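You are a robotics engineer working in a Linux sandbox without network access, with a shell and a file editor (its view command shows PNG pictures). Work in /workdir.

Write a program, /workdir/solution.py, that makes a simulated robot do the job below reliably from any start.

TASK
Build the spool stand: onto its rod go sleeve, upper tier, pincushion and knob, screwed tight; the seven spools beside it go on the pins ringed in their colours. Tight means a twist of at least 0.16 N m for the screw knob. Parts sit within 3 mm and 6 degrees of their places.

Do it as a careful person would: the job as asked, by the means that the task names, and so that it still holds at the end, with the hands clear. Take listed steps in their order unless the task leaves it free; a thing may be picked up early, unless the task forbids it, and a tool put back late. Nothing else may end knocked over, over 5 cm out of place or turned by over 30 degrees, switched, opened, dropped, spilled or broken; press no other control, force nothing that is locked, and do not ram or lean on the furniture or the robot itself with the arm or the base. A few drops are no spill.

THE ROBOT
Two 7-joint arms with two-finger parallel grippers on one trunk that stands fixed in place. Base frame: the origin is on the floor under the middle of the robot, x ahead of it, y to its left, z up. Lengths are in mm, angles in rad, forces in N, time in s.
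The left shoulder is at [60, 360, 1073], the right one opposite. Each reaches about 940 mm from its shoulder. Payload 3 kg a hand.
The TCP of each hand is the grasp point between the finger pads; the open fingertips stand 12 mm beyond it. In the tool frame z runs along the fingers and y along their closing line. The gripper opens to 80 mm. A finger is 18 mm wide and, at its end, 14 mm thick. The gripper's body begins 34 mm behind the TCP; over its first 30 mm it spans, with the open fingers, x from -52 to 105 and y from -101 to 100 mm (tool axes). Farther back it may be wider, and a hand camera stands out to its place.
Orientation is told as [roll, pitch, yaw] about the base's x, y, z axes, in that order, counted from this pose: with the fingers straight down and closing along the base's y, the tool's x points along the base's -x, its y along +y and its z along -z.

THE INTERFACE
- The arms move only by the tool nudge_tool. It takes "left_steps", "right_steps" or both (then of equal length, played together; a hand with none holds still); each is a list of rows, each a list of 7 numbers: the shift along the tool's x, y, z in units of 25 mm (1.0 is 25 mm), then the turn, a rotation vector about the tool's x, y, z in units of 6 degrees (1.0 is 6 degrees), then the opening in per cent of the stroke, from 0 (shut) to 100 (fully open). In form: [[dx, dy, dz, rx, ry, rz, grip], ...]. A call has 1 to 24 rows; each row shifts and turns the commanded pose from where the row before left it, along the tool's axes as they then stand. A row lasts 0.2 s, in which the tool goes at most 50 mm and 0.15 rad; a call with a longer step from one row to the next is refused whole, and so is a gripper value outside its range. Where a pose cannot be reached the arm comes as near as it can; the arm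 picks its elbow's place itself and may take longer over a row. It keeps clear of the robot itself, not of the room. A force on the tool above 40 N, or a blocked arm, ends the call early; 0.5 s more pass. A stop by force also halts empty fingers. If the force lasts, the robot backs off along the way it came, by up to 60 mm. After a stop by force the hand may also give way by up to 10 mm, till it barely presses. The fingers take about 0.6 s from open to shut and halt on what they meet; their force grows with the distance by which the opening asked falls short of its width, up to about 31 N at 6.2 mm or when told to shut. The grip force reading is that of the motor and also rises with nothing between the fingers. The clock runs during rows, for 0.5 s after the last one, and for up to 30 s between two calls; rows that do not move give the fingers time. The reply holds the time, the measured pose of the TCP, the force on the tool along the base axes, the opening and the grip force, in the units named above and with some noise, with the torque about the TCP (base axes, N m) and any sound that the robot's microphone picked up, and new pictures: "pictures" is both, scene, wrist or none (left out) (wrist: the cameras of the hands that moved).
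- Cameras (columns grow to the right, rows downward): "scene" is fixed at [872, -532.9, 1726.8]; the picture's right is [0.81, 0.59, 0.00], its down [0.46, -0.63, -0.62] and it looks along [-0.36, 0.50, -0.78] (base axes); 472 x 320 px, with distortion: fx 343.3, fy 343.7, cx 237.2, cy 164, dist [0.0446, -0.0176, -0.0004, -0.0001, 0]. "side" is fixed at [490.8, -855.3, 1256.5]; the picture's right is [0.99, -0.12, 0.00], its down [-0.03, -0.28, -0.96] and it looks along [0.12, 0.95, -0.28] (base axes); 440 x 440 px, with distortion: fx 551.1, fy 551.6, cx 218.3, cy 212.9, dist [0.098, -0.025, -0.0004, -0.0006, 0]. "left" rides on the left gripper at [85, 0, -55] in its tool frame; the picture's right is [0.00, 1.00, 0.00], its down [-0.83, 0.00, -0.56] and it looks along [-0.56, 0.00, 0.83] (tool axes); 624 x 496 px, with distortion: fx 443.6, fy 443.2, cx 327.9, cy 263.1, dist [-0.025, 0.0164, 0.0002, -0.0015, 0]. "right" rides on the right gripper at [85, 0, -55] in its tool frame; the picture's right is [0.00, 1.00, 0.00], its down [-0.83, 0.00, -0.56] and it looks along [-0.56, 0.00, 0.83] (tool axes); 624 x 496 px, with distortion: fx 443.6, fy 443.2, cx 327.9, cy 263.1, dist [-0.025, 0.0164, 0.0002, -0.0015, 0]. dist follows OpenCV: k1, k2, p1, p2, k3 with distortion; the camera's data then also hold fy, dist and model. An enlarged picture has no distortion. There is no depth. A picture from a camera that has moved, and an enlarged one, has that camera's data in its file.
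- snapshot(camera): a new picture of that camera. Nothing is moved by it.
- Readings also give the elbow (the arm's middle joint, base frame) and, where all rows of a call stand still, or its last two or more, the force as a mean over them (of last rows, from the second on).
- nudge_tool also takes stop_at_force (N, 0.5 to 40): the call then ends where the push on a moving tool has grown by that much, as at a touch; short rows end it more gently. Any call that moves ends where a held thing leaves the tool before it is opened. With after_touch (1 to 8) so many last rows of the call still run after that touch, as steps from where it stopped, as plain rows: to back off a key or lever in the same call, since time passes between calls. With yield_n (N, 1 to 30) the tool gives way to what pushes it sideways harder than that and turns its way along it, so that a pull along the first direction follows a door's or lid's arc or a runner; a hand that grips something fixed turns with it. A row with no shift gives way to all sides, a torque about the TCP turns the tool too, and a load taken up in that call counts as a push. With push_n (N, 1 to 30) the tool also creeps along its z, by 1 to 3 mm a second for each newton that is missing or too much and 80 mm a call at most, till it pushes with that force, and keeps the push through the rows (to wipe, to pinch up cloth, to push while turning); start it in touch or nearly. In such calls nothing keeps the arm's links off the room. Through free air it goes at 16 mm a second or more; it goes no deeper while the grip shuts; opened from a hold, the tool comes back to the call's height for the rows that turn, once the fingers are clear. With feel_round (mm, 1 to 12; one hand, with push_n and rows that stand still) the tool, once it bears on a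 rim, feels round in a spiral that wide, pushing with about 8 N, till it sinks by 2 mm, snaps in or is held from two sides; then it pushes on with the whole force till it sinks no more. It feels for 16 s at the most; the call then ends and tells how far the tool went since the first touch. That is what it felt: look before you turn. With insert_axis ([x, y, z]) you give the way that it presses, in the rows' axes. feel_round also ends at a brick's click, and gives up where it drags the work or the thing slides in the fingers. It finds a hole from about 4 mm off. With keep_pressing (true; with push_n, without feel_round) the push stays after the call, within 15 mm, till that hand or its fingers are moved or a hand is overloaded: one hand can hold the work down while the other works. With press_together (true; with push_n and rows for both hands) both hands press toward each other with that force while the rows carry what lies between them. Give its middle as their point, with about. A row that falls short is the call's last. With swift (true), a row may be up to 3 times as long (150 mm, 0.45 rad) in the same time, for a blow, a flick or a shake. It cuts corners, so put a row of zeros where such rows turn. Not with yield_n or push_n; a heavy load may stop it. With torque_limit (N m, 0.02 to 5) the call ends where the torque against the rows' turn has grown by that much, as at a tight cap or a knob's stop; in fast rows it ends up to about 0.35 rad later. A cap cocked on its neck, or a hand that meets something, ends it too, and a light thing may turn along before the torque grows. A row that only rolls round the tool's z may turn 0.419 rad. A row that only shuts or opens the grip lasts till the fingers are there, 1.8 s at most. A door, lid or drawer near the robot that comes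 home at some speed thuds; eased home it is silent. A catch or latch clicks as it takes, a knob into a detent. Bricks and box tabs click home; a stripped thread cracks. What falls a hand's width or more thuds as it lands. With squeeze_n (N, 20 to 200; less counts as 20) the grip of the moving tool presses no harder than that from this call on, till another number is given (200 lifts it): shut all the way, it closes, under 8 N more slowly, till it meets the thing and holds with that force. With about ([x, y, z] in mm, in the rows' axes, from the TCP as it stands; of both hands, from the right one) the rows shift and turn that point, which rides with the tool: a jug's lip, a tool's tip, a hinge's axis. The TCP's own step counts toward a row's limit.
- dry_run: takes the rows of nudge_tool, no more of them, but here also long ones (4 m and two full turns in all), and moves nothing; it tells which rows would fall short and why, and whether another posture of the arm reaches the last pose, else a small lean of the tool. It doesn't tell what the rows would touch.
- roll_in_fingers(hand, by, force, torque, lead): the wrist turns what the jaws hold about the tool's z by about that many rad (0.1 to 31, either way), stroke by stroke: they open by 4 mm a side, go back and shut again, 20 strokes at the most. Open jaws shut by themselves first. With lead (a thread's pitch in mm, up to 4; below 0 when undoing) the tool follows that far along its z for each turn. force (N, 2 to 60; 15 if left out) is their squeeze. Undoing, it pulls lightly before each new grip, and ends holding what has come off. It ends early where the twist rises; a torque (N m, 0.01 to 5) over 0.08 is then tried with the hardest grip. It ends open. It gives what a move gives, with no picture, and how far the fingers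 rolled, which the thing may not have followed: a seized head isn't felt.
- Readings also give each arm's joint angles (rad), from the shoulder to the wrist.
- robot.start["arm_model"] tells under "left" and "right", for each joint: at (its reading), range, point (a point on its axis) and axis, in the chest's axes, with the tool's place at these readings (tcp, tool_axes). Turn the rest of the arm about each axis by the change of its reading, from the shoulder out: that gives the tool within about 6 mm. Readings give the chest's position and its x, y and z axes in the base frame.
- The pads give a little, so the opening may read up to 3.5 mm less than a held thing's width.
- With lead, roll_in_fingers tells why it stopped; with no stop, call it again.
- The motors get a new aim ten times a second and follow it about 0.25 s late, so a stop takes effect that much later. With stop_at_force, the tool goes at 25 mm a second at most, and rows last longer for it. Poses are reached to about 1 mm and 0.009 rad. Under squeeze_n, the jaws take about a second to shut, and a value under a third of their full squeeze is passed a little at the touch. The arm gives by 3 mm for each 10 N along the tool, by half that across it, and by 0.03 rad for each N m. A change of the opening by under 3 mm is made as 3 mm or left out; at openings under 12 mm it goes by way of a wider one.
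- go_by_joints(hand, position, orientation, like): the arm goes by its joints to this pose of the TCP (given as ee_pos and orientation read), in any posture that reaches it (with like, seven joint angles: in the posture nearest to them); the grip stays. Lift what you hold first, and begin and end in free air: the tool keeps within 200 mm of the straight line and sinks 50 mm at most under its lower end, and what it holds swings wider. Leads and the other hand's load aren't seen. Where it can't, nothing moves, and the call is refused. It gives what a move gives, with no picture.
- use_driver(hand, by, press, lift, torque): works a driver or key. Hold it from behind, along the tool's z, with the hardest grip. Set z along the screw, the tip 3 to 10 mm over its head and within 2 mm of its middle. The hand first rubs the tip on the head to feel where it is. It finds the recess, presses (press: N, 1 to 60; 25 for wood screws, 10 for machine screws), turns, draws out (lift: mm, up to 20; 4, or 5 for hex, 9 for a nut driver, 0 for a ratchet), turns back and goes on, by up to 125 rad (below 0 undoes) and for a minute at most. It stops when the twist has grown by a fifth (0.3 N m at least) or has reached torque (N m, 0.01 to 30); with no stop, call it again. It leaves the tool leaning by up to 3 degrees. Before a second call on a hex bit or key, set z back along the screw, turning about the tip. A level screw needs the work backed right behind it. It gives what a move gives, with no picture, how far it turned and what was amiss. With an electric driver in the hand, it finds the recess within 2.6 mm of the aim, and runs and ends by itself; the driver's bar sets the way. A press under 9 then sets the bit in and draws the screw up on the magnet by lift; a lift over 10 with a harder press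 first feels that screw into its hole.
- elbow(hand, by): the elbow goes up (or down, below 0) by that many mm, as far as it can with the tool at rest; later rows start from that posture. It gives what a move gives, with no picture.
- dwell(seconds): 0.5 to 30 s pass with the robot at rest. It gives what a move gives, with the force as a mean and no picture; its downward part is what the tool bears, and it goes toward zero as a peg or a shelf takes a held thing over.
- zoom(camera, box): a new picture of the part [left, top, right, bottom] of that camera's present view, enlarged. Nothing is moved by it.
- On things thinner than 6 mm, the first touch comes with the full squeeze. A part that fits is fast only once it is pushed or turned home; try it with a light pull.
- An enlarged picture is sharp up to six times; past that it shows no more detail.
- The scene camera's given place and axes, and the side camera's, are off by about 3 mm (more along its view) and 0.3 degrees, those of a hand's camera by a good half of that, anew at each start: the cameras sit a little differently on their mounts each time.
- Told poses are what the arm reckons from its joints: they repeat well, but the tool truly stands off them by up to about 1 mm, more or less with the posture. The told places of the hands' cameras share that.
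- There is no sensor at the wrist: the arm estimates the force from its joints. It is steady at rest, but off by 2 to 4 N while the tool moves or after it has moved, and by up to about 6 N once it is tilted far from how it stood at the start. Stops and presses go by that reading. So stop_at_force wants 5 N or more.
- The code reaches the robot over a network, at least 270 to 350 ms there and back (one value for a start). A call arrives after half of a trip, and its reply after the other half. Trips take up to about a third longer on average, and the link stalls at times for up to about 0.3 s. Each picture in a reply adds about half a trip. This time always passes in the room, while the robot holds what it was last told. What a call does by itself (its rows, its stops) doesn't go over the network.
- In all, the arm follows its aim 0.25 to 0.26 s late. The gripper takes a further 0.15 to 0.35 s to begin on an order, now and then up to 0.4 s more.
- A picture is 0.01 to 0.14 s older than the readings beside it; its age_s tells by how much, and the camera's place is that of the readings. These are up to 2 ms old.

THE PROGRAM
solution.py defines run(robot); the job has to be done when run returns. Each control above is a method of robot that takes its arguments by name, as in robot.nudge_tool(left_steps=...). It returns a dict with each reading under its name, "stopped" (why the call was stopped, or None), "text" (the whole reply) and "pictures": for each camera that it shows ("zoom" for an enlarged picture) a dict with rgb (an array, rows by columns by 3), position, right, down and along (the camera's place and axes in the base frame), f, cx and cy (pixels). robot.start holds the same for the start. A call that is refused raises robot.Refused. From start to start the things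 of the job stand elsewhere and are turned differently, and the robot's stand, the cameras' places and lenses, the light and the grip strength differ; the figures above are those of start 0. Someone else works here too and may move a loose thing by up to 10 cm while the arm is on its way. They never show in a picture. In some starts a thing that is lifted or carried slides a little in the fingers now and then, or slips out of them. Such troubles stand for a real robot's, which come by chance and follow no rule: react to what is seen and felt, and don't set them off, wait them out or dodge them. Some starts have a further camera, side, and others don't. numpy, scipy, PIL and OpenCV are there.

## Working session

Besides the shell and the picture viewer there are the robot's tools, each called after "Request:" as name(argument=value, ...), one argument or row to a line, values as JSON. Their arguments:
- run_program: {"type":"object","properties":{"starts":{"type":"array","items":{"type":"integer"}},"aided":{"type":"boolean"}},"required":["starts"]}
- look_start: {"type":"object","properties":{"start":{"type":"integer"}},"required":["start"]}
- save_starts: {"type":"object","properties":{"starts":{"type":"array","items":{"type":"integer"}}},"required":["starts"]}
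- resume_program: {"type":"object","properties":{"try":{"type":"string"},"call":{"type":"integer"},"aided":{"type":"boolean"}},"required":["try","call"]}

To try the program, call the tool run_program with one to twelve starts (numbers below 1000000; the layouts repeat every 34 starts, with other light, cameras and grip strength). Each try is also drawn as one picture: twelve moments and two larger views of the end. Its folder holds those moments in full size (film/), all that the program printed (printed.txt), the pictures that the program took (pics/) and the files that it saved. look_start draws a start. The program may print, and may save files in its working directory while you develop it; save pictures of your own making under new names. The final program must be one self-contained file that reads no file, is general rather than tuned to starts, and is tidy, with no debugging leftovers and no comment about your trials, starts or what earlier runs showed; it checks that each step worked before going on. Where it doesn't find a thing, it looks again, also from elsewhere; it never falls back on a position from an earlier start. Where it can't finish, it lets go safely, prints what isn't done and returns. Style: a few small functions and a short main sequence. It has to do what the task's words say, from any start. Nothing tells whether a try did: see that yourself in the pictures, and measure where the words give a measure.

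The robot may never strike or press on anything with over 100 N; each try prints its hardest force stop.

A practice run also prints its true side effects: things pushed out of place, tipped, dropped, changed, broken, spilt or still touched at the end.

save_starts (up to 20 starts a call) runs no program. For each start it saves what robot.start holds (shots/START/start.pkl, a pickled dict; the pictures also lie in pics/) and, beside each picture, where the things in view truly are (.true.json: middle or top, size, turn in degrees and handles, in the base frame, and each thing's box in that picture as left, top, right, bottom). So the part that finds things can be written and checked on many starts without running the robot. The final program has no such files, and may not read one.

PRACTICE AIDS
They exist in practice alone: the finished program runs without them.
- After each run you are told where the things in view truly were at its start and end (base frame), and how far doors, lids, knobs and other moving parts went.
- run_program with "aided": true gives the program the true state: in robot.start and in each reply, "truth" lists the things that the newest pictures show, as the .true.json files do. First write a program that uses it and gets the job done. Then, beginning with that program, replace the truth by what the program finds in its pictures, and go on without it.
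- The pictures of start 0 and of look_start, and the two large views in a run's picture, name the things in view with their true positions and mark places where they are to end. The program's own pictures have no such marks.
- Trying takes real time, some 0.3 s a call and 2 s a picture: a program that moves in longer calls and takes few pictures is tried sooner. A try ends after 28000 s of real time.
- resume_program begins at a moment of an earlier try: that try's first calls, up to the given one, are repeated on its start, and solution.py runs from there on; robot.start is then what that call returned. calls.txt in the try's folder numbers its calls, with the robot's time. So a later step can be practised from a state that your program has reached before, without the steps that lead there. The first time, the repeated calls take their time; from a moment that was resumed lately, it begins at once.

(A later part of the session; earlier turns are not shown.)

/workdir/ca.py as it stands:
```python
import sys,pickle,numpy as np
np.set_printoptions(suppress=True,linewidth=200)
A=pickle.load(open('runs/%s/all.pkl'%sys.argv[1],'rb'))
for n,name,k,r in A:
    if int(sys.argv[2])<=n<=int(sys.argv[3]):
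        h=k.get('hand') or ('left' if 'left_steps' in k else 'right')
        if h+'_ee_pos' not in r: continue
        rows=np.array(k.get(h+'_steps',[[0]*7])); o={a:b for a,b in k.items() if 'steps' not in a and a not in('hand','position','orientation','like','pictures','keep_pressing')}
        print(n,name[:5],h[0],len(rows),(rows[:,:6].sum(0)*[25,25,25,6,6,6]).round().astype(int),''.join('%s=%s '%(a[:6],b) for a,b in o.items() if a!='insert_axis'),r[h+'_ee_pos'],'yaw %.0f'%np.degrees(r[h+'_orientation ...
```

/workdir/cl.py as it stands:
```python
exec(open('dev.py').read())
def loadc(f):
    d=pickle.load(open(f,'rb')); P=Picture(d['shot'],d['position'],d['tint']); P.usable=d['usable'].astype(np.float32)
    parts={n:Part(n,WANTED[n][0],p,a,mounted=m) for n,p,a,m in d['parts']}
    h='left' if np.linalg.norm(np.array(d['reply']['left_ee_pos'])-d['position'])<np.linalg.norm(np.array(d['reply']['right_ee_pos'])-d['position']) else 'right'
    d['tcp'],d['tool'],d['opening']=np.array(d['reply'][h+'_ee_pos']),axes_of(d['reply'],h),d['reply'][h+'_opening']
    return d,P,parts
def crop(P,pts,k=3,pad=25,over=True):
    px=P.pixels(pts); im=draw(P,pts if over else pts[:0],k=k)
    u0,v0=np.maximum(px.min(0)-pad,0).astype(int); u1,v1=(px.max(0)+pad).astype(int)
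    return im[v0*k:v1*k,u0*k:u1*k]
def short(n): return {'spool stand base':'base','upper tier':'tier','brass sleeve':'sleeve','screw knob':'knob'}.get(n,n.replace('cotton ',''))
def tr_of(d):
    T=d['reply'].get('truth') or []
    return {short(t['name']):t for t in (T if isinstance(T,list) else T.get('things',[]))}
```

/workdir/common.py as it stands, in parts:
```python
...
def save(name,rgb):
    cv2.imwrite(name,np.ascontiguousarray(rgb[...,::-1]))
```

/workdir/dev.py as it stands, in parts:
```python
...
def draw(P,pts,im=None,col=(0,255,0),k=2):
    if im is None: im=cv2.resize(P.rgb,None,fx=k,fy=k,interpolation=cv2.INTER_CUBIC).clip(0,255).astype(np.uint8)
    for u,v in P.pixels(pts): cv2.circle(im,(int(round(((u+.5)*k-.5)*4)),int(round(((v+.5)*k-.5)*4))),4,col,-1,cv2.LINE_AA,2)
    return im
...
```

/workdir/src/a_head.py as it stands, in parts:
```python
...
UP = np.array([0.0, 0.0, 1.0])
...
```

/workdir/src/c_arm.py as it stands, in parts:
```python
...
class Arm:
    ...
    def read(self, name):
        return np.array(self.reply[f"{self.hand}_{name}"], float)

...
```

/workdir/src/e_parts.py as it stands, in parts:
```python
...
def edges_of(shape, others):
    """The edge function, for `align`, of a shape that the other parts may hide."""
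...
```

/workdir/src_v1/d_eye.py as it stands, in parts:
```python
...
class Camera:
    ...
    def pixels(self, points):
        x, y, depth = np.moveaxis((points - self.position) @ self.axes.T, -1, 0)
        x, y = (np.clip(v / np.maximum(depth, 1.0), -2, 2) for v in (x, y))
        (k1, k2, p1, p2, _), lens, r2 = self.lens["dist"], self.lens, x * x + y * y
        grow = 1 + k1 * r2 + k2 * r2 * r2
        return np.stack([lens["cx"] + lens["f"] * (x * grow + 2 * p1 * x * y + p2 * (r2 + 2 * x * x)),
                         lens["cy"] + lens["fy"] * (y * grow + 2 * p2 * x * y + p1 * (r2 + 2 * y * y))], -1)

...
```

```bash
cd /workdir && sed -n '/call 268 blue/,/held up/p' runs/019_start13/log.txt | cut -c1-150; python ca.py 019_start13 272 284 q | cut -c1-215; echo; sed -n '/call 94 yellow/,/held up/p' runs/019_start22/log.txt | cut -c1-150;  python ca.py 019_start22 95 112 q | cut -c1-215
```

```text
MOVE call 268 blue spool seat left take [718. -86. 932. -50.  20.] leave [ 670. -222.  972. -165.  -70.] cost 11
  268 way to [ 718.  -86. 1002.  -50.   20.] level 1277
  273   697s sight blue spool   at [ 741.3 -116.1  926. ] d [-1.1 -0.3  0. ] tilt 90.0 share 0.80 err [-0.2  1.1  1. ] truetilt 90
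  278   707s load  blue spool   at [ 742.2 -117.   994.8] d [ 1.1 -1.3 -0.8] tilt 89.9 share 0.80 err [ 0.7  0.2 -0.2] truetilt 90
  278 way to [ 670. -222. 1015. -165.  -70.] level 1130
  280 way to [ 718.  -86. 1002.  -50.   20.] level 1131
  285 way to [ 467.  360. 1277.    0.    0.] level 1277
  285 way to [ 467.  360. 1277.    0.    0.] level 1277
Setback: the left arm was held up on its way
272 nudge l 5 [-20  19 146   0   0   0] stop_a=8.0  [717.8, -86.7, 1002.4] yaw -50 F [-0.5, -1.0, -1.3] T 0.0 op 40.0 [ 0.4   0.7   0.24  1.35 -0.07  0.78 -0.26] 
273 nudge l 1 [0 0 0 0 0 0]  [717.8, -86.6, 1002.6] yaw -50 F [-0.6, -1.1, -1.0] T 0.02 op 40.0 [ 0.4   0.7   0.24  1.35 -0.07  0.78 -0.26] 
274 nudge l 1 [ 0 -1  0  0  0  0]  [716.5, -86.8, 1002.8] yaw -50 F [-0.3, -0.5, -0.9] T 0.1 op 40.0 [ 0.4   0.7   0.24  1.35 -0.07  0.78 -0.26] 
275 nudge l 2 [24  0 66  0  0  0] stop_a=6.0  [717.0, -86.7, 932.9] yaw -50 F [-0.4, 0.5, 0.7] T 0.05 op 40.0 [ 0.41  0.78  0.23  1.4  -0.08  0.65 -0.27] 
276 nudge l 1 [0 0 0 0 0 0]  [717.0, -86.6, 933.0] yaw -50 F [-0.2, 0.5, 0.6] T 0.05 op 31.1 [ 0.41  0.78  0.23  1.4  -0.08  0.65 -0.27] 
277 nudge l 7 [-24   0 -66   0   0   0]  [716.5, -86.4, 1002.6] yaw -50 F [0.0, 1.1, -0.6] T -0.03 op 31.1 [ 0.4   0.69  0.24  1.35 -0.07  0.78 -0.26] 
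278 nudge l 1 [0 0 0 0 0 0]  [716.5, -86.5, 1002.7] yaw -50 F [0.0, 1.1, -0.7] T -0.02 op 31.1 [ 0.4   0.69  0.24  1.35 -0.07  0.78 -0.26] 
279 nudge l 24 [ -14  -26 -187  -16   64   76]  [609.1, -110.7, 1131.0] yaw -122 F [-0.4, 0.0, 0.0] T -0.05 op 31.1 [ 0.76  0.77  0.24  0.84 -0.77  1.77 -1.24] 
280 nudge l 2 [0 0 0 0 0 0]  [609.2, -110.6, 1130.8] yaw -122 F [-0.6, -0.1, -0.2] T -0.07 op 31.1 [ 0.76  0.77  0.24  0.84 -0.77  1.77 -1.24] 
281 nudge l 14 [ 39  49 100  10 -57 -69]  [660.4, -46.6, 1041.5] yaw -50 F [-1.2, 1.4, -0.2] T 0.02 op 31.1 [ 0.28  0.43  0.35  1.7  -0.06  0.7  -0.26] 
283 nudge l 3 [-50  19  60   0   0   0] stop_a=8.0  [717.4, -86.7, 1002.9] yaw -50 F [-0.2, 0.7, 0.2] T 0.01 op 31.1 [ 0.36  0.7   0.3   1.35 -0.13  0.78 -0.23] 
284 nudge l 2 [24  0 66  0  0  0] stop_a=6.0  [717.9, -86.5, 932.7] yaw -50 F [-1.1, -0.5, -0.1] T 0.15 op 31.1 [ 0.37  0.79  0.28  1.39 -0.15  0.65 -0.23] 

MOVE call 94 yellow spool seat right take [615. 191. 947. 150. -50.] leave [803. -92. 971. 142. -50.] cost 16
   94 way to [ 615.  191. 1017.  150.  -50.] level 1277
   99   230s sight yellow spool at [619.8 186.8 910. ] d [-0.2 -1.5  0. ] tilt 0.0 share 0.84 err [ 0.8 -1.2  0.5] truetilt 0
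  104   240s load  yellow spool at [619.8 186.4 979.6] d [ 0.1 -0.1 -0.2] tilt 0.1 share 0.58 err [-0.2  0.4  0.1] truetilt 0
  104 way to [ 763.  -62. 1014.  142.  -50.] level 1129
  106 way to [ 615.  191. 1017.  150.  -50.] level 1063
  112   256s lowered left 0.6
  113 way to [ 468. -360. 1277.    0.    0.] NONE
Setback: the right arm was held up on its way
95 nudge r 23 [-281   74 -142   61   50 -132]  [508.4, 85.6, 1276.7] yaw 150 F [-1.8, -0.2, 0.5] T 0.22 op 39.4 [ 0.58  0.18  0.51  1.5  -0.96  1.55 -1.47] 
96 nudge r 5 [-97 -81 110   0   0   0]  [567.3, 144.4, 1132.1] yaw 150 F [-1.7, 1.2, -0.1] T 0.13 op 39.4 [ 0.64  0.5   0.46  1.4  -1.11  1.44 -1.31] 
98 nudge r 4 [-77 -64  87   0   0   0] stop_a=8.0  [614.5, 191.0, 1016.9] yaw 150 F [-1.6, 1.3, 1.9] T -0.05 op 39.4 [ 0.73  0.84  0.38  1.13 -1.19  1.39 -1.27] 
99 nudge r 1 [0 0 0 0 0 0]  [614.5, 191.0, 1017.2] yaw 150 F [-1.5, 1.2, 1.9] T -0.05 op 39.4 [ 0.73  0.84  0.38  1.13 -1.19  1.39 -1.27] 
100 nudge r 1 [0 1 0 0 0 0]  [614.7, 189.7, 1017.2] yaw 150 F [-1.1, 1.1, 1.6] T 0.01 op 39.4 [ 0.73  0.83  0.38  1.14 -1.19  1.38 -1.26] 
101 nudge r 2 [-54   0  45   0   0   0] stop_a=6.0  [614.1, 190.0, 947.6] yaw 150 F [-0.9, 0.4, 1.9] T 0.15 op 39.4 [ 0.74  0.91  0.35  1.17 -1.22  1.32 -1.18] 
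102 nudge r 1 [0 0 0 0 0 0]  [614.2, 189.9, 947.3] yaw 150 F [-0.9, 0.5, 1.9] T 0.14 op 30.1 [ 0.74  0.91  0.35  1.17 -1.22  1.32 -1.18] 
103 nudge r 7 [ 54   0 -45   0   0   0]  [614.2, 189.7, 1017.1] yaw 150 F [-2.6, -0.2, -1.0] T 0.17 op 30.1 [ 0.74  0.83  0.36  1.14 -1.18  1.38 -1.27] 
104 nudge r 1 [0 0 0 0 0 0]  [614.2, 189.6, 1016.9] yaw 150 F [-2.6, -0.1, -0.9] T 0.15 op 30.1 [ 0.74  0.83  0.36  1.14 -1.18  1.38 -1.27] 
105 nudge r 6 [ 86   0 -72   0   0   0]  [614.1, 189.6, 1062.9] yaw 150 F [-1.4, -0.4, -0.5] T 0.16 op 30.1 [ 0.75  0.79  0.37  1.1  -1.16  1.42 -1.33] 
106 nudge r 2 [0 0 0 0 0 0]  [614.3, 189.6, 1062.8] yaw 150 F [-1.4, -0.3, -0.4] T 0.16 op 30.1 [ 0.75  0.79  0.37  1.1  -1.16  1.42 -1.33] 
107 nudge r 1 [ 0 -2  0  0  0  0]  [614.7, 191.4, 1063.2] yaw 150 F [-2.4, -0.7, 1.3] T 0.23 op 30.1 [ 1.44  0.92 -0.84  1.15 -0.25  1.13 -1.62] 
109 nudge r 2 [-35   0  30   0   0   0] stop_a=8.0  [615.0, 191.0, 1016.9] yaw 150 F [-1.5, 0.7, 1.5] T 0.13 op 30.1 [ 1.44  0.96 -0.82  1.2  -0.26  1.06 -1.57] 
110 nudge r 1 [0 0 0 0 0 0]  [614.9, 191.0, 1017.0] yaw 150 F [-1.4, 0.7, 1.4] T 0.12 op 30.1 [ 1.44  0.96 -0.82  1.2  -0.26  1.06 -1.57] 
111 nudge r 5 [-56   0  47   0   0   0] stop_a=6.0  [614.6, 191.7, 947.9] yaw 150 F [-1.5, 0.5, 1.5] T 0.08 op 30.1 [ 1.42  1.03 -0.78  1.23 -0.27  0.98 -1.49] and): the force on the tool changed by as much as was a
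112 nudge r 2 [-3  0  2  0  0  0] stop_a=6.0  [614.4, 191.8, 947.9] yaw 150 F [-1.7, 0.5, 1.4] T 0.09 op 30.1 [ 1.42  1.03 -0.78  1.23 -0.27  0.98 -1.49] and): the force on the tool changed by as much as was a
```

```bash
cd /workdir && sed -n '/call 266 blue/,/left arm was held up/p' runs/019_start21/log.txt | cut -c1-150; python ca.py 019_start21 267 292 q | cut -c1-215
```

```text
MOVE call 266 blue spool seat right take [777.  82. 947.   0.  30.] leave [496. 361. 971.  52.  30.] cost 2
  266 way to [ 777.   82. 1017.    0.   30.] level 1277
  271   653s sight blue spool   at [776.7  81.4 910. ] d [ 0.1 -0.7  0. ] tilt 0.0 share 0.74 err [ 0.7 -0.6  0.5] truetilt 0
  276   663s load  blue spool   at [776.4  81.2 980.4] d [0.1 0.  0.1] tilt 0.0 share 0.74 err [ 1.4 -0.8 -0.1] truetilt 0
  276 way to [ 496.  361. 1014.   52.   30.] level 1129
  279 way to [ 777.   82. 1017.    0.   30.] level 1128
  284   686s lowered left 0.0
  285 way to [ 467. -360. 1277.    0.    0.] level 1277
  285 way to [ 467. -360. 1277.    0.    0.] level 1277
Setback: the right arm was held up on its way
Setback: the left arm was held up on its way
267 nudge r 12 [-174  363   43    0  -30    0]  [647.3, 3.4, 1276.9] yaw 0 F [1.8, 1.2, -0.7] T -0.12 op 40.0 [ 0.22  0.19  0.45  1.47 -0.44  1.1   0.77] 
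268 nudge r 5 [ 11  44 161   0   0   0]  [719.1, 47.1, 1131.9] yaw 0 F [1.7, 0.7, -0.9] T -0.07 op 40.0 [ 0.31  0.5   0.38  1.39 -0.61  0.92  0.9 ] 
270 nudge r 4 [  9  35 128   0   0   0] stop_a=8.0  [775.3, 82.1, 1016.5] yaw 0 F [1.3, 1.1, -0.4] T -0.04 op 40.0 [ 0.41  0.84  0.3   1.1  -0.68  0.86  0.92] 
271 nudge r 1 [0 0 0 0 0 0]  [775.3, 82.1, 1016.7] yaw 0 F [1.4, 1.1, -0.4] T -0.04 op 40.0 [ 0.41  0.84  0.3   1.1  -0.68  0.85  0.92] 
272 nudge r 1 [ 0 -1  0  0  0  0]  [776.3, 81.7, 1016.4] yaw 0 F [1.5, 1.1, 0.9] T 0.04 op 40.0 [ 0.41  0.85  0.3   1.1  -0.68  0.86  0.92] 
273 nudge r 2 [35  0 61  0  0  0] stop_a=6.0  [775.9, 81.9, 945.8] yaw 0 F [0.9, 0.4, -0.8] T 0.01 op 40.0 [ 0.4   0.92  0.29  1.14 -0.75  0.75  1.  ] 
274 nudge r 1 [0 0 0 0 0 0]  [775.8, 81.8, 945.9] yaw 0 F [0.7, 0.5, -0.4] T 0.03 op 32.0 [ 0.4   0.92  0.29  1.14 -0.75  0.75  1.  ] 
275 nudge r 7 [-35   0 -61   0   0   0]  [775.5, 81.2, 1016.2] yaw 0 F [2.6, 1.0, -1.8] T -0.04 op 32.0 [ 0.4   0.85  0.32  1.11 -0.69  0.86  0.93] 
276 nudge r 1 [0 0 0 0 0 0]  [775.5, 81.2, 1016.3] yaw 0 F [2.5, 0.9, -1.8] T -0.03 op 32.0 [ 0.4   0.85  0.32  1.11 -0.69  0.86  0.93] 
277 nudge r 6 [-56   0 -97   0   0   0]  [775.3, 81.4, 1128.4] yaw 0 F [0.8, 0.5, -2.0] T -0.01 op 32.0 [ 0.44  0.82  0.34  0.88 -0.61  1.09  0.8 ] 
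278 nudge r 19 [115 359 -66 -26   0 -45]  [577.2, 278.3, 1128.3] yaw 37 F [1.7, 0.0, -0.7] T -0.03 op 32.0 [ 0.54  0.7   0.57  1.16 -0.63  0.91  0.54] 
279 nudge r 2 [0 0 0 0 0 0]  [577.2, 278.2, 1128.1] yaw 37 F [1.7, -0.1, -0.6] T -0.03 op 32.0 [ 0.54  0.7   0.57  1.16 -0.63  0.91  0.54] 
280 nudge r 13 [-103 -248   59   18    0   32]  [777.5, 82.0, 1128.2] yaw 0 F [1.5, 1.0, -0.5] T -0.17 op 32.0 [ 0.44  0.83  0.32  0.85 -0.61  1.09  0.79] 
282 nudge r 4 [56  0 96  0  0  0] stop_a=8.0  [777.0, 82.8, 1016.5] yaw 0 F [1.5, 1.0, 0.0] T 0.06 op 32.0 [ 0.4   0.86  0.32  1.09 -0.7   0.86  0.93] 
283 nudge r 1 [1 0 0 0 0 0]  [777.2, 82.6, 1015.4] yaw 0 F [1.7, 1.0, -1.3] T -0.06 op 32.0 [ 0.4   0.86  0.32  1.09 -0.7   0.86  0.93] 
284 nudge r 5 [37  0 63  0  0  0] stop_a=6.0  [776.5, 82.7, 945.9] yaw 0 F [0.9, 0.2, 2.5] T 0.01 op 32.0 [ 0.42  0.93  0.28  1.13 -0.74  0.75  0.99] 
285 nudge r 1 [0 0 0 0 0 0]  [776.5, 82.8, 943.3] yaw 0 F [1.6, 1.1, -0.8] T -0.01 op 40.0 [ 0.42  0.93  0.27  1.13 -0.74  0.75  1.  ] 
286 nudge r 2 [-20   0 -35   0   0   0]  [776.2, 82.6, 983.2] yaw 0 F [2.3, 0.4, -1.4] T -0.04 op 40.0 [ 0.41  0.88  0.29  1.12 -0.7   0.8   0.96] 
287 nudge r 23 [ 140 -442 -352    0   30    0]  [468.7, -360.0, 1276.5] yaw 0 F [1.8, 0.2, -0.5] T 0.02 op 40.0 [-0.1  -0.45  0.08  2.    0.03  1.59 -0.04] 
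288 go_by r 1 [0 0 0 0 0 0]  [467.5, -360.1, 1277.2] yaw -0 F [1.8, -0.1, 0.1] T 0.03 op 40.0 [-0.   -0.45  0.    2.    0.    1.59  0.  ] 
290 nudge l 17 [ 301 -120  121  -41   50   89]  [108.3, 548.4, 1270.6] yaw -101 F [-2.6, 0.4, 1.3] T -0.27 op 80.0 [ 1.26 -1.71  0.15  2.63 -1.11  2.82 -1.55] 
291 nudge l 1 [0 0 0 0 0 0]  [109.2, 549.2, 1269.6] yaw -102 F [-2.4, 0.4, 1.5] T -0.25 op 80.0 [ 1.27 -1.72  0.14  2.63 -1.11  2.82 -1.55] 
292 nudge l 4 [72 83 94 -6  6  5]  [128.8, 565.9, 1270.5] yaw -103 F [-4.2, 1.2, 0.9] T -0.47 op 80.0 [ 1.54 -1.72  0.14  2.62 -1.2   3.01 -1.49] 
```

```bash
cd /workdir && sed -n '/call 164 yellow/,/Setback/p' runs/019_start21/log.txt | cut -c1-150; echo ---3;  grep -B9 "^Setback" runs/019_start3/log.txt | grep -v " way to" | cut -c1-160; echo ---31; grep -n "MOVE call\|Setback\|!!" runs/019_start31/log.txt | cut -c1-150 | sed -n 1,40p
```

```text
MOVE call 164 yellow spool seat left take [ 306.  535.  947. -105.   40.] leave [ 555.  403.  971. -150.   40.] cost 4
  164 way to [ 306.  535. 1017. -105.   40.] level 1277
   !! watch 169 [('purple spool', 0.62)]
  169   406s sight yellow spool at [304.5 529.1 910. ] d [0. 0. 0.] tilt 0.0 share 0.17 err [ 59.5 -40.9   0.5] truetilt 0
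  171 way to [ 467.  360. 1277.    0.    0.] level 1277
  171 way to [ 467.  360. 1277.    0.    0.] level 1277
Setback: the yellow spool is not where it was
---3
   47   118s load  sleeve       at [ 588.4 -156.7 1053.9] d [-0.2 -0.4 -0.4] tilt 0.1 share 0.67 err [ 0.4  0.2 -0.1] truetilt 0
   47   118s sight base         at [606.9 -71.8 910. ] d [-0.7  0.4  0. ] tilt 0.0 share 0.79 err [0.9 1.2 0. ] truetilt 0
   50   122s load  sleeve       at [ 607.6  -72.5 1094.3] d [-0.4  0.3  0.8] tilt 0.1 share 0.68 err [0.6 0.4 0.3] truetilt 0
   56   134s lowered left 55.5
   58   152s lowered left 54.6
Setback: the sleeve does not go onto its seat
--
  205   474s sight base         at [603.3 -70.3 910. ] d [-0.3  0.1  0. ] tilt 0.0 share 0.62 err [-0.7  0.7 -0. ] truetilt 0
  205   474s sight blue spool   at [572.5 -34.5 934. ] d [-0.2  0.2  0. ] tilt 0.0 share 0.69 err [-0.5  0.5  0.5] truetilt 0
MOVE call 208 tier seat right take [ 717. -366.  963.   15.   45.] leave [ 598.  -73. 1041.   22.   45.] cost 3
  213   492s sight tier         at [ 722.4 -364.4  910. ] d [-0.5 -0.1  0. ] tilt 0.0 share 0.60 err [ 1.4 -0.4  0. ] truetilt 0
Setback: the fingers missed the tier
---31
3:MOVE call 34 base PARK right take [ 793.  -84. 1068.  -15.   20.] leave [ 750.  -80. 1068.    8.   20.] cost 1
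11:MOVE call 50 sleeve seat right take [ 701. -421.  956.  -75.  -70.] leave [752. -87. 980. -75. -70.] cost 9
25:MOVE call 82 blue spool seat right take [768.  66. 947.   0.  20.] leave [ 785. -114.  971.   90.   20.] cost 2
37:MOVE call 109 yellow spool seat left take [742. 272. 948.  90. -70.] leave [783. -41. 972. 105. -70.] cost 9
49:MOVE call 137 red spool seat right take [635. 161. 947.   0.  10.] leave [ 718. -114.  971.    0.   10.] cost 1
52:   !! stopped 145 stopped in row 1 (right hand): the force on the tool passed its limit at 40 N (the readings are from after the stop); the command
62:MOVE call 162 white spool seat left take [788. 134. 947.  -8.  30.] leave [718. -48. 971.  -8.  30.] cost 2
74:MOVE call 188 tier seat right take [ 744. -262.  963.   52.   45.] leave [ 744.  -79. 1041.   -8.   45.] cost 4
88:MOVE call 215 green spool PARK left take [840. 200. 947.  38.  40.] leave [653. 102. 947.  -8.  40.] cost 3
92:   !! stopped 225 stopped in row 9 (left hand): the held thing left the tool; the commanded pose is now the measured one
93:   !! text 225 heard: thud
96:Setback: stopped in row 9 (left hand): the held thing left the tool; the commanded pose is now the measured one
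99:MOVE call 263 green spool seat right take [731. 179. 932.  42.  30.] leave [ 769. -120. 1033.  -75.  -60.] cost 4
113:MOVE call 292 orange spool seat left take [ 617. -109.  947.   -8.   40.] leave [ 771.  -43. 1033.  -82.   40.] cost 5
125:MOVE call 318 purple spool seat left take [637.  -1. 947.   0.  30.] leave [ 712.  -79. 1033.    0.   30.] cost 2
137:MOVE call 342 pincushion seat right take [ 632. -281.  928.    0.   10.] leave [ 751.  -80. 1066.    0.   10.] cost 1
145:   !! stopped 362 stopped in row 2 (right hand): it sank and bears again, or is held from two sides; the commanded pose is now the measured one
151:MOVE call 369 knob seat right take [ 789. -358.  927.    0.    0.] leave [ 754.  -80. 1087.    0.    0.] cost 7
163:Setback: the knob sits askew in the fingers
166:MOVE call 424 knob seat right take [ 780. -356.  927.    0.    0.] leave [ 754.  -79. 1087.    0.    0.] cost 7
178:Setback: the knob sits askew in the fingers
181:MOVE call 483 knob seat right take [ 776. -355.  927.    0.    0.] leave [ 754.  -79. 1087.    0.    0.] cost 7
193:Setback: the knob sits askew in the fingers
196:MOVE call 538 knob seat right take [ 772. -354.  927.    0.    0.] leave [ 754.  -79. 1087.    0.    0.] cost 7
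207:Setback: the knob sits askew in the fingers
210:MOVE call 596 knob seat right take [ 762. -352.  927.    0.    0.] leave [ 754.  -79. 1087.    0.    0.] cost 7
221:Setback: the knob sits askew in the fingers
224:MOVE call 650 knob seat right take [ 753. -350.  927.    0.    0.] leave [ 754.  -79. 1087.    0.    0.] cost 7
236:Setback: the knob sits askew in the fingers
239:MOVE call 709 knob seat right take [ 751. -350.  927.    0.    0.] leave [ 754.  -79. 1087.    0.    0.] cost 7
250:Setback: the knob sits askew in the fingers
253:MOVE call 763 knob seat right take [ 740. -349.  927.    0.    0.] leave [ 754.  -79. 1087.    0.    0.] cost 7
265:Setback: the knob sits askew in the fingers
268:MOVE call 822 knob seat right take [ 736. -348.  927.    0.    0.] leave [ 754.  -79. 1087.    0.    0.] cost 7
280:Setback: the knob sits askew in the fingers
```

```bash
cd /workdir && sed -n '49,61p;137,163p' runs/019_start31/log.txt | grep -v " way to" | cut -c1-150; python ca.py 019_start31 142 148 q| cut -c1-200; echo; python ca.py 019_start3 50 62 | cut -c1-170;  python ca.py 019_start3 213 219 | cut -c1-170; grep -n "MOVE call 34\|scene\|MOVED" runs/019_start3/log.txt | cut -c1-250; cat cv.py
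```

```text
MOVE call 137 red spool seat right take [635. 161. 947.   0.  10.] leave [ 718. -114.  971.    0.   10.] cost 1
  142   342s sight red spool    at [636.  161.3 910. ] d [0.8 0.6 0. ] tilt 0.0 share 0.84 err [-0.  -0.7  0.5] truetilt 0
   !! stopped 145 stopped in row 1 (right hand): the force on the tool passed its limit at 40 N (the readings are from after the stop); the commanded 
  147   351s load  red spool    at [636.4 159.9 979.5] d [ 0.1 -0.1 -0.2] tilt 0.0 share 0.69 err [-0.6 -0.1 -1. ] truetilt 0
  151   364s load  red spool    at [ 720.7 -115.3  977.9] d [ 0.  -0.1 -0.1] tilt 0.0 share 0.66 err [-0.3 -0.3 -0.6] truetilt 0
  151   364s sight base         at [751.2 -81.1 910. ] d [ 0.  -0.6  0. ] tilt 0.0 share 0.68 err [ 0.2 -1.1  0. ] truetilt 0
  156   372s lowered left -0.5
  159   376s sight base         at [751.6 -81.  910. ] d [0.4 0.1 0. ] tilt 0.0 share 0.64 err [ 0.6 -1.   0. ] truetilt 0
  159   376s sight red spool    at [ 719.2 -114.5  934. ] d [0.5 0.1 0. ] tilt 0.0 share 0.82 err [ 0.2 -0.5  0.5] truetilt 0
MOVE call 342 pincushion seat right take [ 632. -281.  928.    0.   10.] leave [ 751.  -80. 1066.    0.   10.] cost 1
  347   820s sight pincushion   at [ 630.5 -281.9  910. ] d [-1.4 -1.2  0. ] tilt 0.0 share 0.62 err [ 0.5 -0.9  0. ] truetilt 0
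  352   831s load  pincushion   at [ 630.3 -281.9  979.9] d [ 0.   0.1 -0.3] tilt 0.1 share 0.62 err [ 0.3  0.1 -0.1] truetilt 0
  355   838s load  pincushion   at [ 750.2  -79.5 1093.7] d [-0.  -0.3 -0.5] tilt 0.1 share 0.57 err [ 0.2 -0.5 -0.3] truetilt 0
  355   838s sight base         at [753.5 -80.  910. ] d [ 2.  -0.2  0. ] tilt 0.0 share 0.68 err [ 2.5 -0.   0. ] truetilt 0
  361   847s lowered left 33.3
   !! stopped 362 stopped in row 2 (right hand): it sank and bears again, or is held from two sides; the commanded pose is now the measured one
  363   853s lowered left -0.1
  366   857s sight base         at [753.6 -79.8 910. ] d [0.1 0.2 0. ] tilt 0.0 share 0.55 err [2.6 0.2 0. ] truetilt 0
  366   857s sight pincushion   at [ 752.1  -81.  1048. ] d [-1.5 -1.1  0. ] tilt 0.0 share 0.53 err [ 0.1  0.  -0. ] truetilt 0
MOVE call 369 knob seat right take [ 789. -358.  927.    0.    0.] leave [ 754.  -80. 1087.    0.    0.] cost 7
  374   879s sight knob         at [ 786.9 -359.2  910. ] d [-2.1 -1.6  0. ] tilt 0.0 share 0.89 err [-0.1 -1.2 -1.5] truetilt 0
  379   889s load  knob         at [ 793.9 -358.6  986.4] d [ 6.9 -0.1  5.9] tilt 2.9 share 0.68 err [7.5 0.4 3.8] truetilt 0
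  382   896s load  knob         at [ 763.2  -78.9 1099.9] d [ 3.2  0.4 -1.1] tilt 2.7 share 0.59 err [9.8 0.1 3.4] truetilt 0
  382   896s sight base         at [753.5 -79.6 910. ] d [-0.1  0.2  0. ] tilt 0.0 share 0.59 err [2.5 0.4 0. ] truetilt 0
  390   915s lowered left 5.0
  391   917s lowered left 5.0
Setback: the knob sits askew in the fingers
142 nudge r 1 [0 0 0 0 0 0]  [634.4, 159.4, 1015.3] yaw 0 F [-0.2, -1.1, -2.2] T -0.08 op 40.0 [ 0.5   0.77  0.42  1.16 -0.45  1.17  0.94] 
143 nudge r 1 [-1  1  0  0  0  0]  [635.8, 160.0, 1015.3] yaw 0 F [-0.2, -1.3, -2.4] T -0.07 op 40.0 [ 0.5   0.78  0.42  1.14 -0.45  1.18  0.94] 
144 nudge r 2 [12  0 69  0  0  0] stop_a=6.0  [635.4, 159.8, 945.1] yaw 0 F [-0.9, -0.6, 0.2] T 0.0 op 40.0 [ 0.48  0.84  0.42  1.23 -0.5   1.05  0.98] 
145 nudge r 1 [0 0 0 0 0 0]  [635.3, 159.6, 946.5] yaw 0 F [-1.3, -0.8, 0.3] T -0.01 op 30.4 [ 0.48  0.84  0.42  1.23 -0.5   1.05  0.98] and): the force on the tool passed its limit at 40 N (t
146 nudge r 7 [-12   0 -69   0   0   0]  [635.7, 160.1, 1016.2] yaw 0 F [-1.7, -2.0, -0.4] T -0.09 op 30.4 [ 0.49  0.78  0.44  1.14 -0.46  1.18  0.94] 
147 nudge r 1 [0 0 0 0 0 0]  [635.7, 160.0, 1016.0] yaw 0 F [-1.9, -2.0, -0.3] T -0.09 op 30.4 [ 0.49  0.78  0.44  1.14 -0.46  1.18  0.94] 
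148 nudge r 20 [-100 -275  -96    0    0    0]  [720.1, -114.4, 1129.0] yaw 0 F [-0.8, -0.1, -0.4] T -0.32 op 30.4 [ 0.04  0.4   0.42  1.45 -0.25  1.18  0.49] 

50 nudge l 1 [0 0 0 0 0 0]  [602.1, -74.8, 1140.8] yaw -157 F [1.3, -0.5, -3.2] T -0.1 op 15.1  
51 nudge l 1 [-2 -1  0  0  0  0]  [601.9, -74.4, 1139.3] yaw -157 F [1.5, 0.4, -2.2] T -0.21 op 15.1  
52 nudge l 1 [-4  0  1  0  0  0]  [601.1, -73.9, 1135.3] yaw -158 F [1.3, 0.5, -2.2] T -0.27 op 15.1  
53 nudge l 1 [-2  0  1  0  0  0]  [602.2, -74.6, 1133.2] yaw -158 F [0.1, 1.0, -1.8] T -0.35 op 15.1  
54 nudge l 1 [-1 -1  0  0  0  0]  [601.5, -74.1, 1133.1] yaw -158 F [0.6, 1.2, -1.8] T -0.34 op 15.1  
55 nudge l 12 [-146    0   53    0    0    0] stop_a=6.0  [603.3, -74.3, 1036.1] yaw -158 F [4.4, -2.4, -1.0] T -0.16 op 7.8  nd): the force on the tool changed by as muc
56 nudge l 5 [-56   0  20   0   0   0] stop_a=6.0  [603.3, -74.2, 1036.0] yaw -158 F [4.6, -2.1, -1.6] T -0.14 op 7.8  nd): the force on the tool changed by as much as wa
57 nudge l 2 [0 0 0 0 0 0] push_n=8 feel_r=4  [601.8, -71.8, 1035.1] yaw -159 F [5.6, 3.6, 4.4] T -0.16 op 7.8  
58 nudge l 5 [-54   0  19   0   0   0] stop_a=6.0  [601.8, -71.8, 1035.0] yaw -159 F [1.7, -0.4, -1.8] T -0.04 op 7.8  nd): the force on the tool changed by as much as wa
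59 nudge l 2 [0 0 0 0 0 0]  [601.8, -71.8, 1035.0] yaw -159 F [1.3, -0.3, -2.5] T -0.08 op 7.8  
60 nudge l 1 [0 0 0 0 0 0]  [601.8, -71.8, 1035.0] yaw -159 F [1.3, -0.1, -2.4] T -0.12 op 24.8  
61 nudge l 7 [228   0 -82   0   0   0]  [601.4, -71.8, 1276.8] yaw -159 F [1.0, 0.0, -3.7] T -0.3 op 24.8  
62 nudge l 24 [ 246  -72  165   86  -67 -116]  [472.2, 341.9, 1276.0] yaw -6 F [-0.3, 0.8, 0.5] T -0.13 op 24.8  
213 nudge r 1 [0 0 0 0 0 0]  [717.4, -366.4, 1033.4] yaw 15 F [-1.9, -0.1, 2.3] T 0.31 op 29.9  
214 nudge r 1 [0 0 0 0 0 0]  [717.4, -366.4, 1033.3] yaw 15 F [-1.9, -0.1, 2.3] T 0.31 op 29.9  
215 nudge r 2 [49  0 49  0  0  0] stop_a=6.0  [717.5, -367.2, 963.5] yaw 15 F [-0.5, -0.1, 3.4] T 0.22 op 29.9  
216 nudge r 1 [0 0 0 0 0 0]  [717.5, -367.4, 963.3] yaw 15 F [-0.3, 0.1, 3.6] T 0.23 op 0.0  
217 nudge r 2 [0 0 0 0 0 0]  [717.5, -367.4, 963.3] yaw 15 F [-0.3, 0.1, 3.6] T 0.22 op 0.0  
218 nudge r 1 [0 0 0 0 0 0]  [717.5, -367.4, 963.3] yaw 15 F [-0.3, 0.2, 3.5] T 0.22 op 30.0  
219 nudge r 2 [-28   0 -28   0   0   0]  [717.5, -366.4, 1003.3] yaw 15 F [-1.4, -0.2, 2.9] T 0.21 op 30.0  
1:scene 33 12 base [608. -72.] tier [ 723. -364.] pinc [ 606. -343.] yell [566. 192.] red  [586. 137.] oran [601.  60.] gree [668. 210.] blue [679.  49.] purp [798.  68.] whit [806. 128.] knob [766. -78.] slee [ 677. -219.]
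3:MOVE call 34 sleeve seat left take [ 672. -221.  956. -165.  -70.] leave [ 602.  -75.  980. -158.  -70.] cost 10
17:   !! MOVED base [606.0, -73.0, 996.0] -> [604.0, -71.0, 996.0] tilt 0 call 65
18:scene 97 12 base [606. -70.] slee^ [606. -70.] tier [ 723. -364.] pinc [ 606. -343.] yell [566. 192.] red  [585. 138.] oran [601.  59.] gree [668. 210.] blue [679.  49.] purp [798.  68.] whit [806. 128.] knob [766. -78.]
73:scene 250 12 base [606. -70.] slee^ [606. -70.] whit^ [ 636. -106.] red ^ [641. -39.] yell^ [ 570. -101.] blue^ [575. -34.] tier [ 758. -272.] pinc [ 606. -343.] oran [601.  60.] gree [668. 210.] purp [798.  68.] knob [767. -78.]
exec(open('cl.py').read())
if __name__=='__main__':
    ims=[]
    for f in sys.argv[2:]:
        d,P,parts=loadc(glob.glob('runs/%s/c%03d_%s*.pkl'%(sys.argv[1],int(f.rstrip('ls')),'s' if f[-1]=='s' else 'l'))[0])
        p=parts[d['name']]; place,axes=(p.place,p.axes) if d['tag']=='load' else (d['place'],d['axes'])
        pts,_=edges_of(p.kind.shape,[])(P,place,axes); ims.append(crop(P,pts))
    save('v/a.png',tile(ims,3,480))
```

```bash
cd /workdir && cat cl.py; python cv.py 019_start31 374s 379l 382l; grep -h "load  knob" runs/01[789]*/log.txt | awk '{$1="";$2="";print}' | sed 's/at \[[^]]*\]//' | cut -c1-90 | sort | uniq | head -70 | awk '{printf "%s\n",$0}' | cut -c12-
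```

```text
exec(open('dev.py').read())
def loadc(f):
    d=pickle.load(open(f,'rb')); P=Picture(d['shot'],d['position'],d['tint']); P.usable=d['usable'].astype(np.float32)
    parts={n:Part(n,WANTED[n][0],p,a,mounted=m) for n,p,a,m in d['parts']}
    h='left' if np.linalg.norm(np.array(d['reply']['left_ee_pos'])-d['position'])<np.linalg.norm(np.array(d['reply']['right_ee_pos'])-d['position']) else 'right'
    d['tcp'],d['tool'],d['opening']=np.array(d['reply'][h+'_ee_pos']),axes_of(d['reply'],h),d['reply'][h+'_opening']
    return d,P,parts
def crop(P,pts,k=3,pad=25,over=True):
    px=P.pixels(pts); im=draw(P,pts if over else pts[:0],k=k)
    u0,v0=np.maximum(px.min(0)-pad,0).astype(int); u1,v1=(px.max(0)+pad).astype(int)
    return im[v0*k:v1*k,u0*k:u1*k]
def short(n): return {'spool stand base':'base','upper tier':'tier','brass sleeve':'sleeve','screw knob':'knob'}.get(n,n.replace('cotton ',''))
def tr_of(d):
    T=d['reply'].get('truth') or []
    return {short(t['name']):t for t in (T if isinstance(T,list) else T.get('things',[]))}
  d [ 0. -0.3 0.1] tilt 0.2 share 0.65 err [-0.6 -0. -2. ] truetilt 0
  d [ 0. 0. -0.2] tilt 0.0 share 0.68 err [ 0.1 -0.6 -1.9] truetilt 0
  d [ 0. 0. -0.2] tilt 0.0 share 0.71 err [-0.8 -0.4 -2.2] truetilt 0
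  d [ 0. 0. -0.4] tilt 0.0 share 0.73 err [ 0.9 0.3 -2.5] truetilt 0
  d [ 0. 0.1 -0.2] tilt 0.0 share 0.54 err [ 0.1 0.5 -2.3] truetilt 0
  d [ 0. 0.1 -0.3] tilt 0.0 share 0.64 err [ 0.3 -0. -2.5] truetilt 0
  d [ 0. 0.3 -0.2] tilt 0.0 share 0.68 err [-0.7 -0.1 -2.1] truetilt 0
  d [ 0. 0.3 -0.5] tilt 0.1 share 0.78 err [-1.3 -0.4 -1.4] truetilt 0
  d [ 0. 0.5 -0.7] tilt 0.0 share 0.54 err [-0.4 0.6 -2.3] truetilt 0
  d [ 0.1 -0. 0.2] tilt 0.0 share 0.64 err [ 0.4 0.4 -2.6] truetilt 0
  d [ 0.1 -0.2 0.4] tilt 0.7 share 0.46 err [-0.4 -0.6 -0.4] truetilt 0
  d [ 0.1 -0.3 -0.2] tilt 0.2 share 0.76 err [-0.4 -1.4 -2.1] truetilt 0
  d [ 0.1 -0.3 0.3] tilt 0.1 share 0.62 err [-0.3 -0.5 -2.3] truetilt 0
  d [ 0.1 0.3 -0.4] tilt 0.0 share 0.65 err [ 0. -0.6 -1.5] truetilt 0
  d [ 0.1 0.5 -0.3] tilt 2.9 share 0.53 err [ 6. -0.5 4.5] truetilt 0
  d [ 0.2 -0.1 -0.2] tilt 0.6 share 0.40 err [-0.8 1.1 -0.7] truetilt 0
  d [ 0.3 -0.2 -0.3] tilt 0.4 share 0.46 err [-0.2 -0.4 -1.1] truetilt 0
  d [ 0.3 -0.3 0.7] tilt 1.0 share 0.43 err [ 0.8 -1.3 0.2] truetilt 0
  d [ 0.3 0.1 -0.2] tilt 0.2 share 0.72 err [ 0.5 0. -1.8] truetilt 0
  d [ 0.4 -0.2 0.1] tilt 0.9 share 0.46 err [ 0.2 -0.2 -0.4] truetilt 0
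  d [ 0.4 -0.3 -0.4] tilt 0.3 share 0.42 err [ 0. -0.6 -0.3] truetilt 0
  d [ 0.6 -0.1 -0.3] tilt 0.5 share 0.45 err [-0.5 -0.5 -1.2] truetilt 0
  d [ 0.6 -0.1 -0.5] tilt 0.7 share 0.43 err [-0.2 1.3 -0.7] truetilt 0
  d [ 0.7 -0.1 0.5] tilt 0.9 share 0.44 err [ 1. -1. 0.2] truetilt 0
  d [ 0.8 -0.1 -0.4] tilt 0.7 share 0.43 err [-0. 0.1 -1. ] truetilt 0
  d [ 1. -0.2 -0.7] tilt 0.4 share 0.54 err [ 0.3 -0.6 -1.3] truetilt 0
  d [ 3.2 0.4 -1.1] tilt 2.7 share 0.59 err [9.8 0.1 3.4] truetilt 0
  d [ 4.8 -0.1 -9. ] tilt 0.8 share 0.46 err [10.4 -0.1 1.5] truetilt 0
  d [ 5. -0. 7.5] tilt 2.9 share 0.67 err [ 4.8 -0.2 6. ] truetilt 0
  d [ 5.3 -0.1 7.8] tilt 2.9 share 0.68 err [ 5.4 -0.4 5.7] truetilt 0
  d [ 6. -0.1 5.9] tilt 0.4 share 0.63 err [ 7. -0.2 3.4] truetilt 0
  d [ 6. -0.1 7. ] tilt 3.0 share 0.72 err [ 5.8 -0.6 5.7] truetilt 0
  d [ 6.1 0.3 -3.1] tilt 2.0 share 0.57 err [12.4 -0.6 1.5] truetilt 0
  d [ 6.3 0.4 -3.6] tilt 2.9 share 0.60 err [11.6 0.1 1.8] truetilt 0
  d [ 6.6 -0.3 6.3] tilt 2.5 share 0.69 err [ 6.7 -0.7 3.6] truetilt 0
  d [ 6.9 -0.1 5.9] tilt 2.9 share 0.68 err [7.5 0.4 3.8] truetilt 0
  d [-0. 0.1 -0.3] tilt 2.9 share 0.55 err [5.4 0.3 6. ] truetilt 0
  d [-0. 0.1 0. ] tilt 0.0 share 0.65 err [-0.1 -0.2 -2.7] truetilt 0
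  d [-0.1 -0. 0.2] tilt 0.0 share 0.72 err [ 0.7 0.1 -2.3] truetilt 0
  d [-0.1 -0.1 0.4] tilt 0.2 share 0.68 err [ 0.9 -0.2 -2.4] truetilt 0
  d [-0.1 -0.2 -0.2] tilt 1.0 share 0.32 err [ 0.7 -0.6 -0. ] truetilt 0
  d [-0.1 0. -0.3] tilt 0.0 share 0.72 err [ 0.5 -0.3 -1.9] truetilt 0
  d [-0.1 0. 0.4] tilt 6.5 share 0.55 err [ 5.9 -0. 6.1] truetilt 0
  d [-0.1 0.1 -0.3] tilt 0.0 share 0.61 err [ 0. 0. -2.4] truetilt 0
  d [-0.2 0. -0.6] tilt 2.5 share 0.48 err [ 4.4 -0.2 5.6] truetilt 0
  d [-0.3 0.3 0. ] tilt 0.0 share 0.62 err [-0.1 -0.6 -1.7] truetilt 0
  d [-1. -0.3 -1.5] tilt 0.4 share 0.46 err [ 5.5 -0.8 6.2] truetilt 1
  d [-1.1 0.1 1.2] tilt 1.1 share 0.41 err [0.9 0.1 0.6] truetilt 0
  d [-6.9 -1. 2. ] tilt 3.9 share 0.66 err [-7.8 -1.7 0.5] truetilt 0
  d [0. 0. 0.2] tilt 0.0 share 0.71 err [ 0.5 -0.1 -1.4] truetilt 0
  d [0. 0. 0.3] tilt 0.4 share 0.76 err [ 0.1 0.1 -1.7] truetilt 0
  d [0. 0.1 0.1] tilt 0.0 share 0.82 err [-0. -0.2 -2.4] truetilt 0
  d [0.1 0.1 0.2] tilt 0.1 share 0.49 err [ 0.2 -1.4 -1.7] truetilt 0
  d [0.2 0.1 0.1] tilt 0.0 share 0.76 err [-0.8 -0.7 -2. ] truetilt 0
  d [0.4 0.2 0.2] tilt 0.5 share 0.65 err [ 0.2 0.1 -2.1] truetilt 0
  d [4.9 0.1 8. ] tilt 2.5 share 0.71 err [4.7 0.2 5.7] truetilt 0
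  d [5.9 0.3 8.1] tilt 6.2 share 0.71 err [5.7 0.4 5.3] truetilt 0
  d [6.6 0. 6.4] tilt 2.9 share 0.67 err [6.3 0.1 4.9] truetilt 0Traceback (most recent call last):
  File "/workdir/cv.py", line 5, in <module>
    d,P,parts=loadc(glob.glob('runs/%s/c%03d_%s*.pkl'%(sys.argv[1],int(f.rstrip('ls')),'s' if f[-1]=='s' else 'l'))[0])
              ~~~~~^^^^^^^^^^^^^^^^^^^^^^^^^^^^^^^^^^^^^^^^^^^^^^^^^^^^^^^^^^^^^^^^^^^^^^^^^^^^^^^^^^^^^^^^^^^^^^^^^^^^
  File "<string>", line 4, in loadc
TypeError: Part.__init__() got an unexpected keyword argument 'mounted'
```

View /workdir/v/a.png

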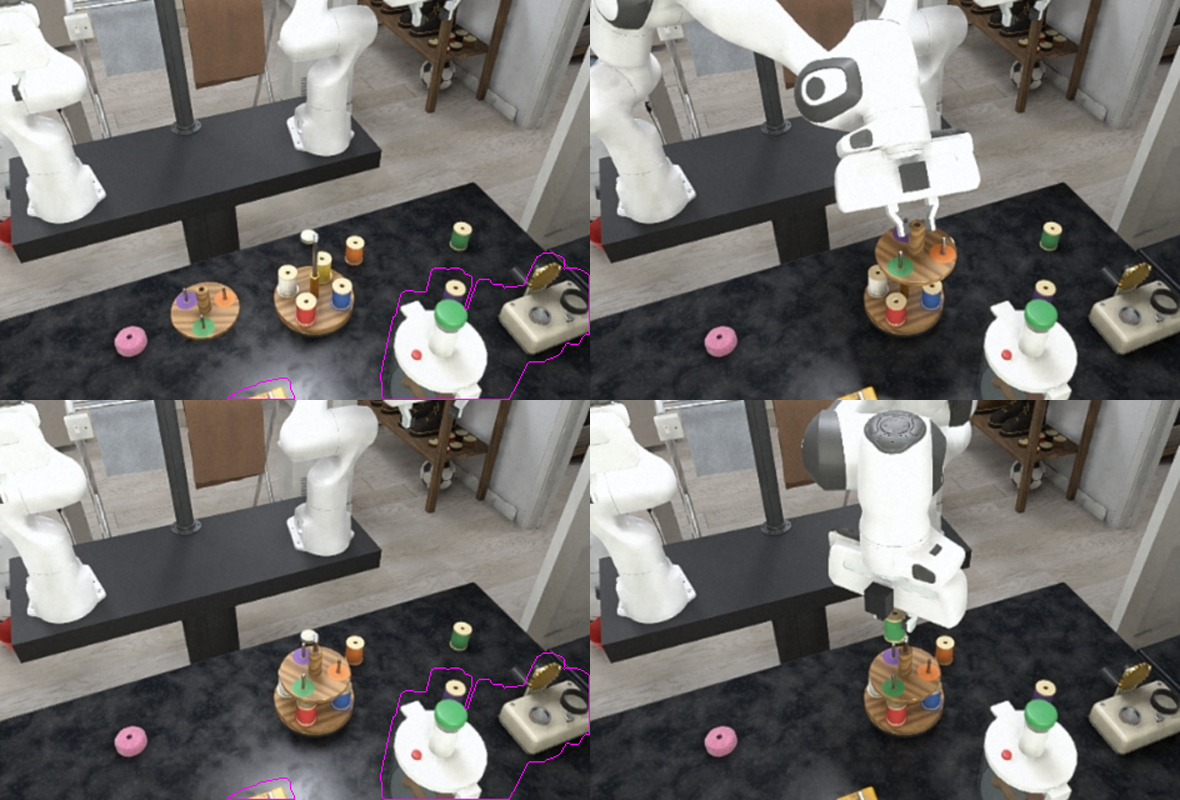

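```bash
cd /workdir && sed -i 's/Part(n,WANTED\[n\]\[0\],p,a,mounted=m)/Part(n,WANTED[n][0],p,a)/' cl.py && cat > t17.py <<'E'
exec(open('cl.py').read())
from PIL import Image
ims=[]
for f in sys.argv[1:]:
    d,P,parts=loadc(f); p=parts[d['name']]; t=tr_of(d)[d['name']]
    foot=np.array([*t['centre'][:2],t['centre'][2]-9.5])
    pts,_=edges_of(p.kind.shape,[])(P,d['place'],d['axes']); c=P.pixels(foot+9*UP).astype(int)
    for over in (0,1):
        im=draw(P,pts if over else pts[:0],k=2); ims.append(im[2*(c[1]-85):2*(c[1]+85),2*(c[0]-110):2*(c[0]+110)])
Image.fromarray(np.vstack([np.hstack(ims[0::2]),np.hstack(ims[1::2])])).save('v/a.png')
E
python t17.py runs/019_start31/c379_load.pkl $(ls runs/019_start7/c*_load.pkl | tail -2 | head -1) $(ls runs/019_start15/c*_load.pkl | tail -1)
```

```text
Traceback (most recent call last):
  File "/workdir/t17.py", line 10, in <module>
    Image.fromarray(np.vstack([np.hstack(ims[0::2]),np.hstack(ims[1::2])])).save('v/a.png')
                               ~~~~~~~~~^^^^^^^^^^^
ValueError: all the input array dimensions except for the concatenation axis must match exactly, but along dimension 0, the array at index 0 has size 340 and the array at index 2 has size 332
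```

View /workdir/v/a.png

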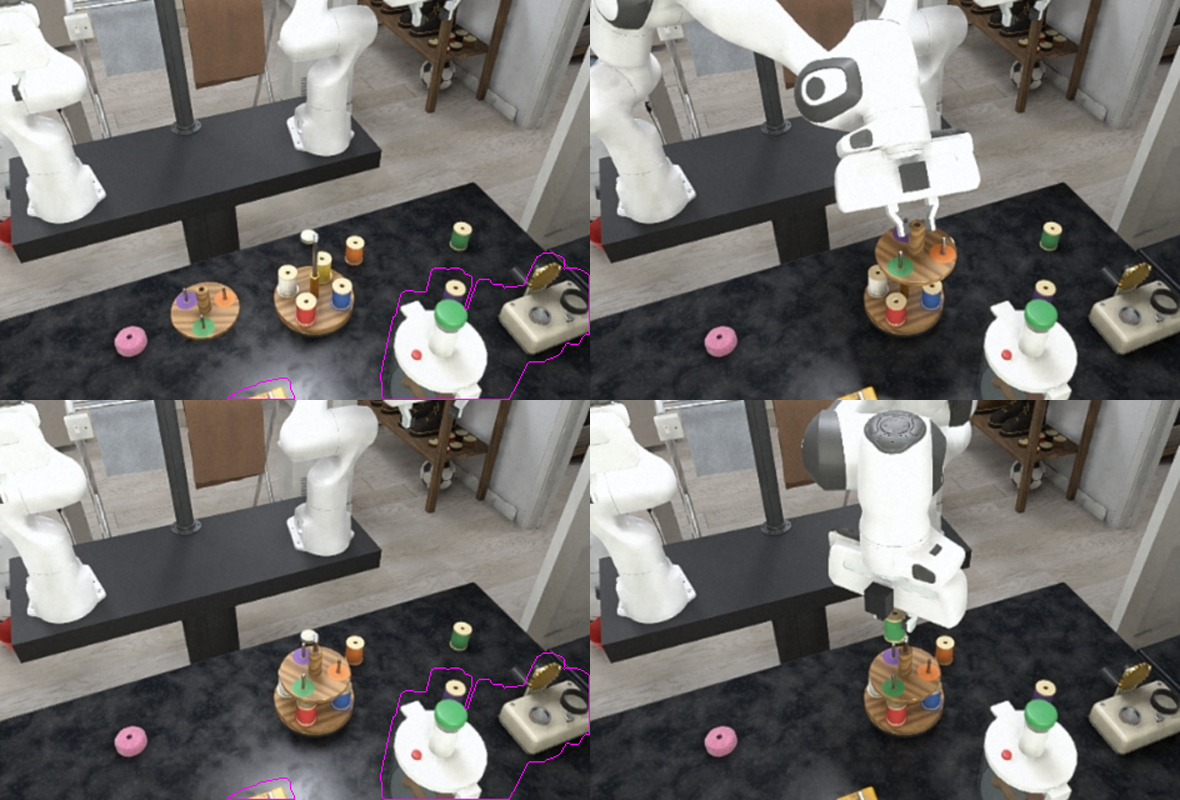

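```bash
cd /workdir && rm -f v/a.png && sed -i 's/ims.append(im\[2\*(c\[1\]-85):2\*(c\[1\]+85),2\*(c\[0\]-110):2\*(c\[0\]+110)\])/ims.append(cv2.getRectSubPix(im,(440,340),(2.0*c[0],2.0*c[1])))/' t17.py && python t17.py runs/019_start31/c379_load.pkl $(ls runs/019_start7/c*_load.pkl | tail -2 | head -1) $(ls runs/019_start15/c*_load.pkl | tail -1) && ls -la v/a.png
```

```text
-rw-r--r-- 1 agent agent 706702 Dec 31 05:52 v/a.png
```

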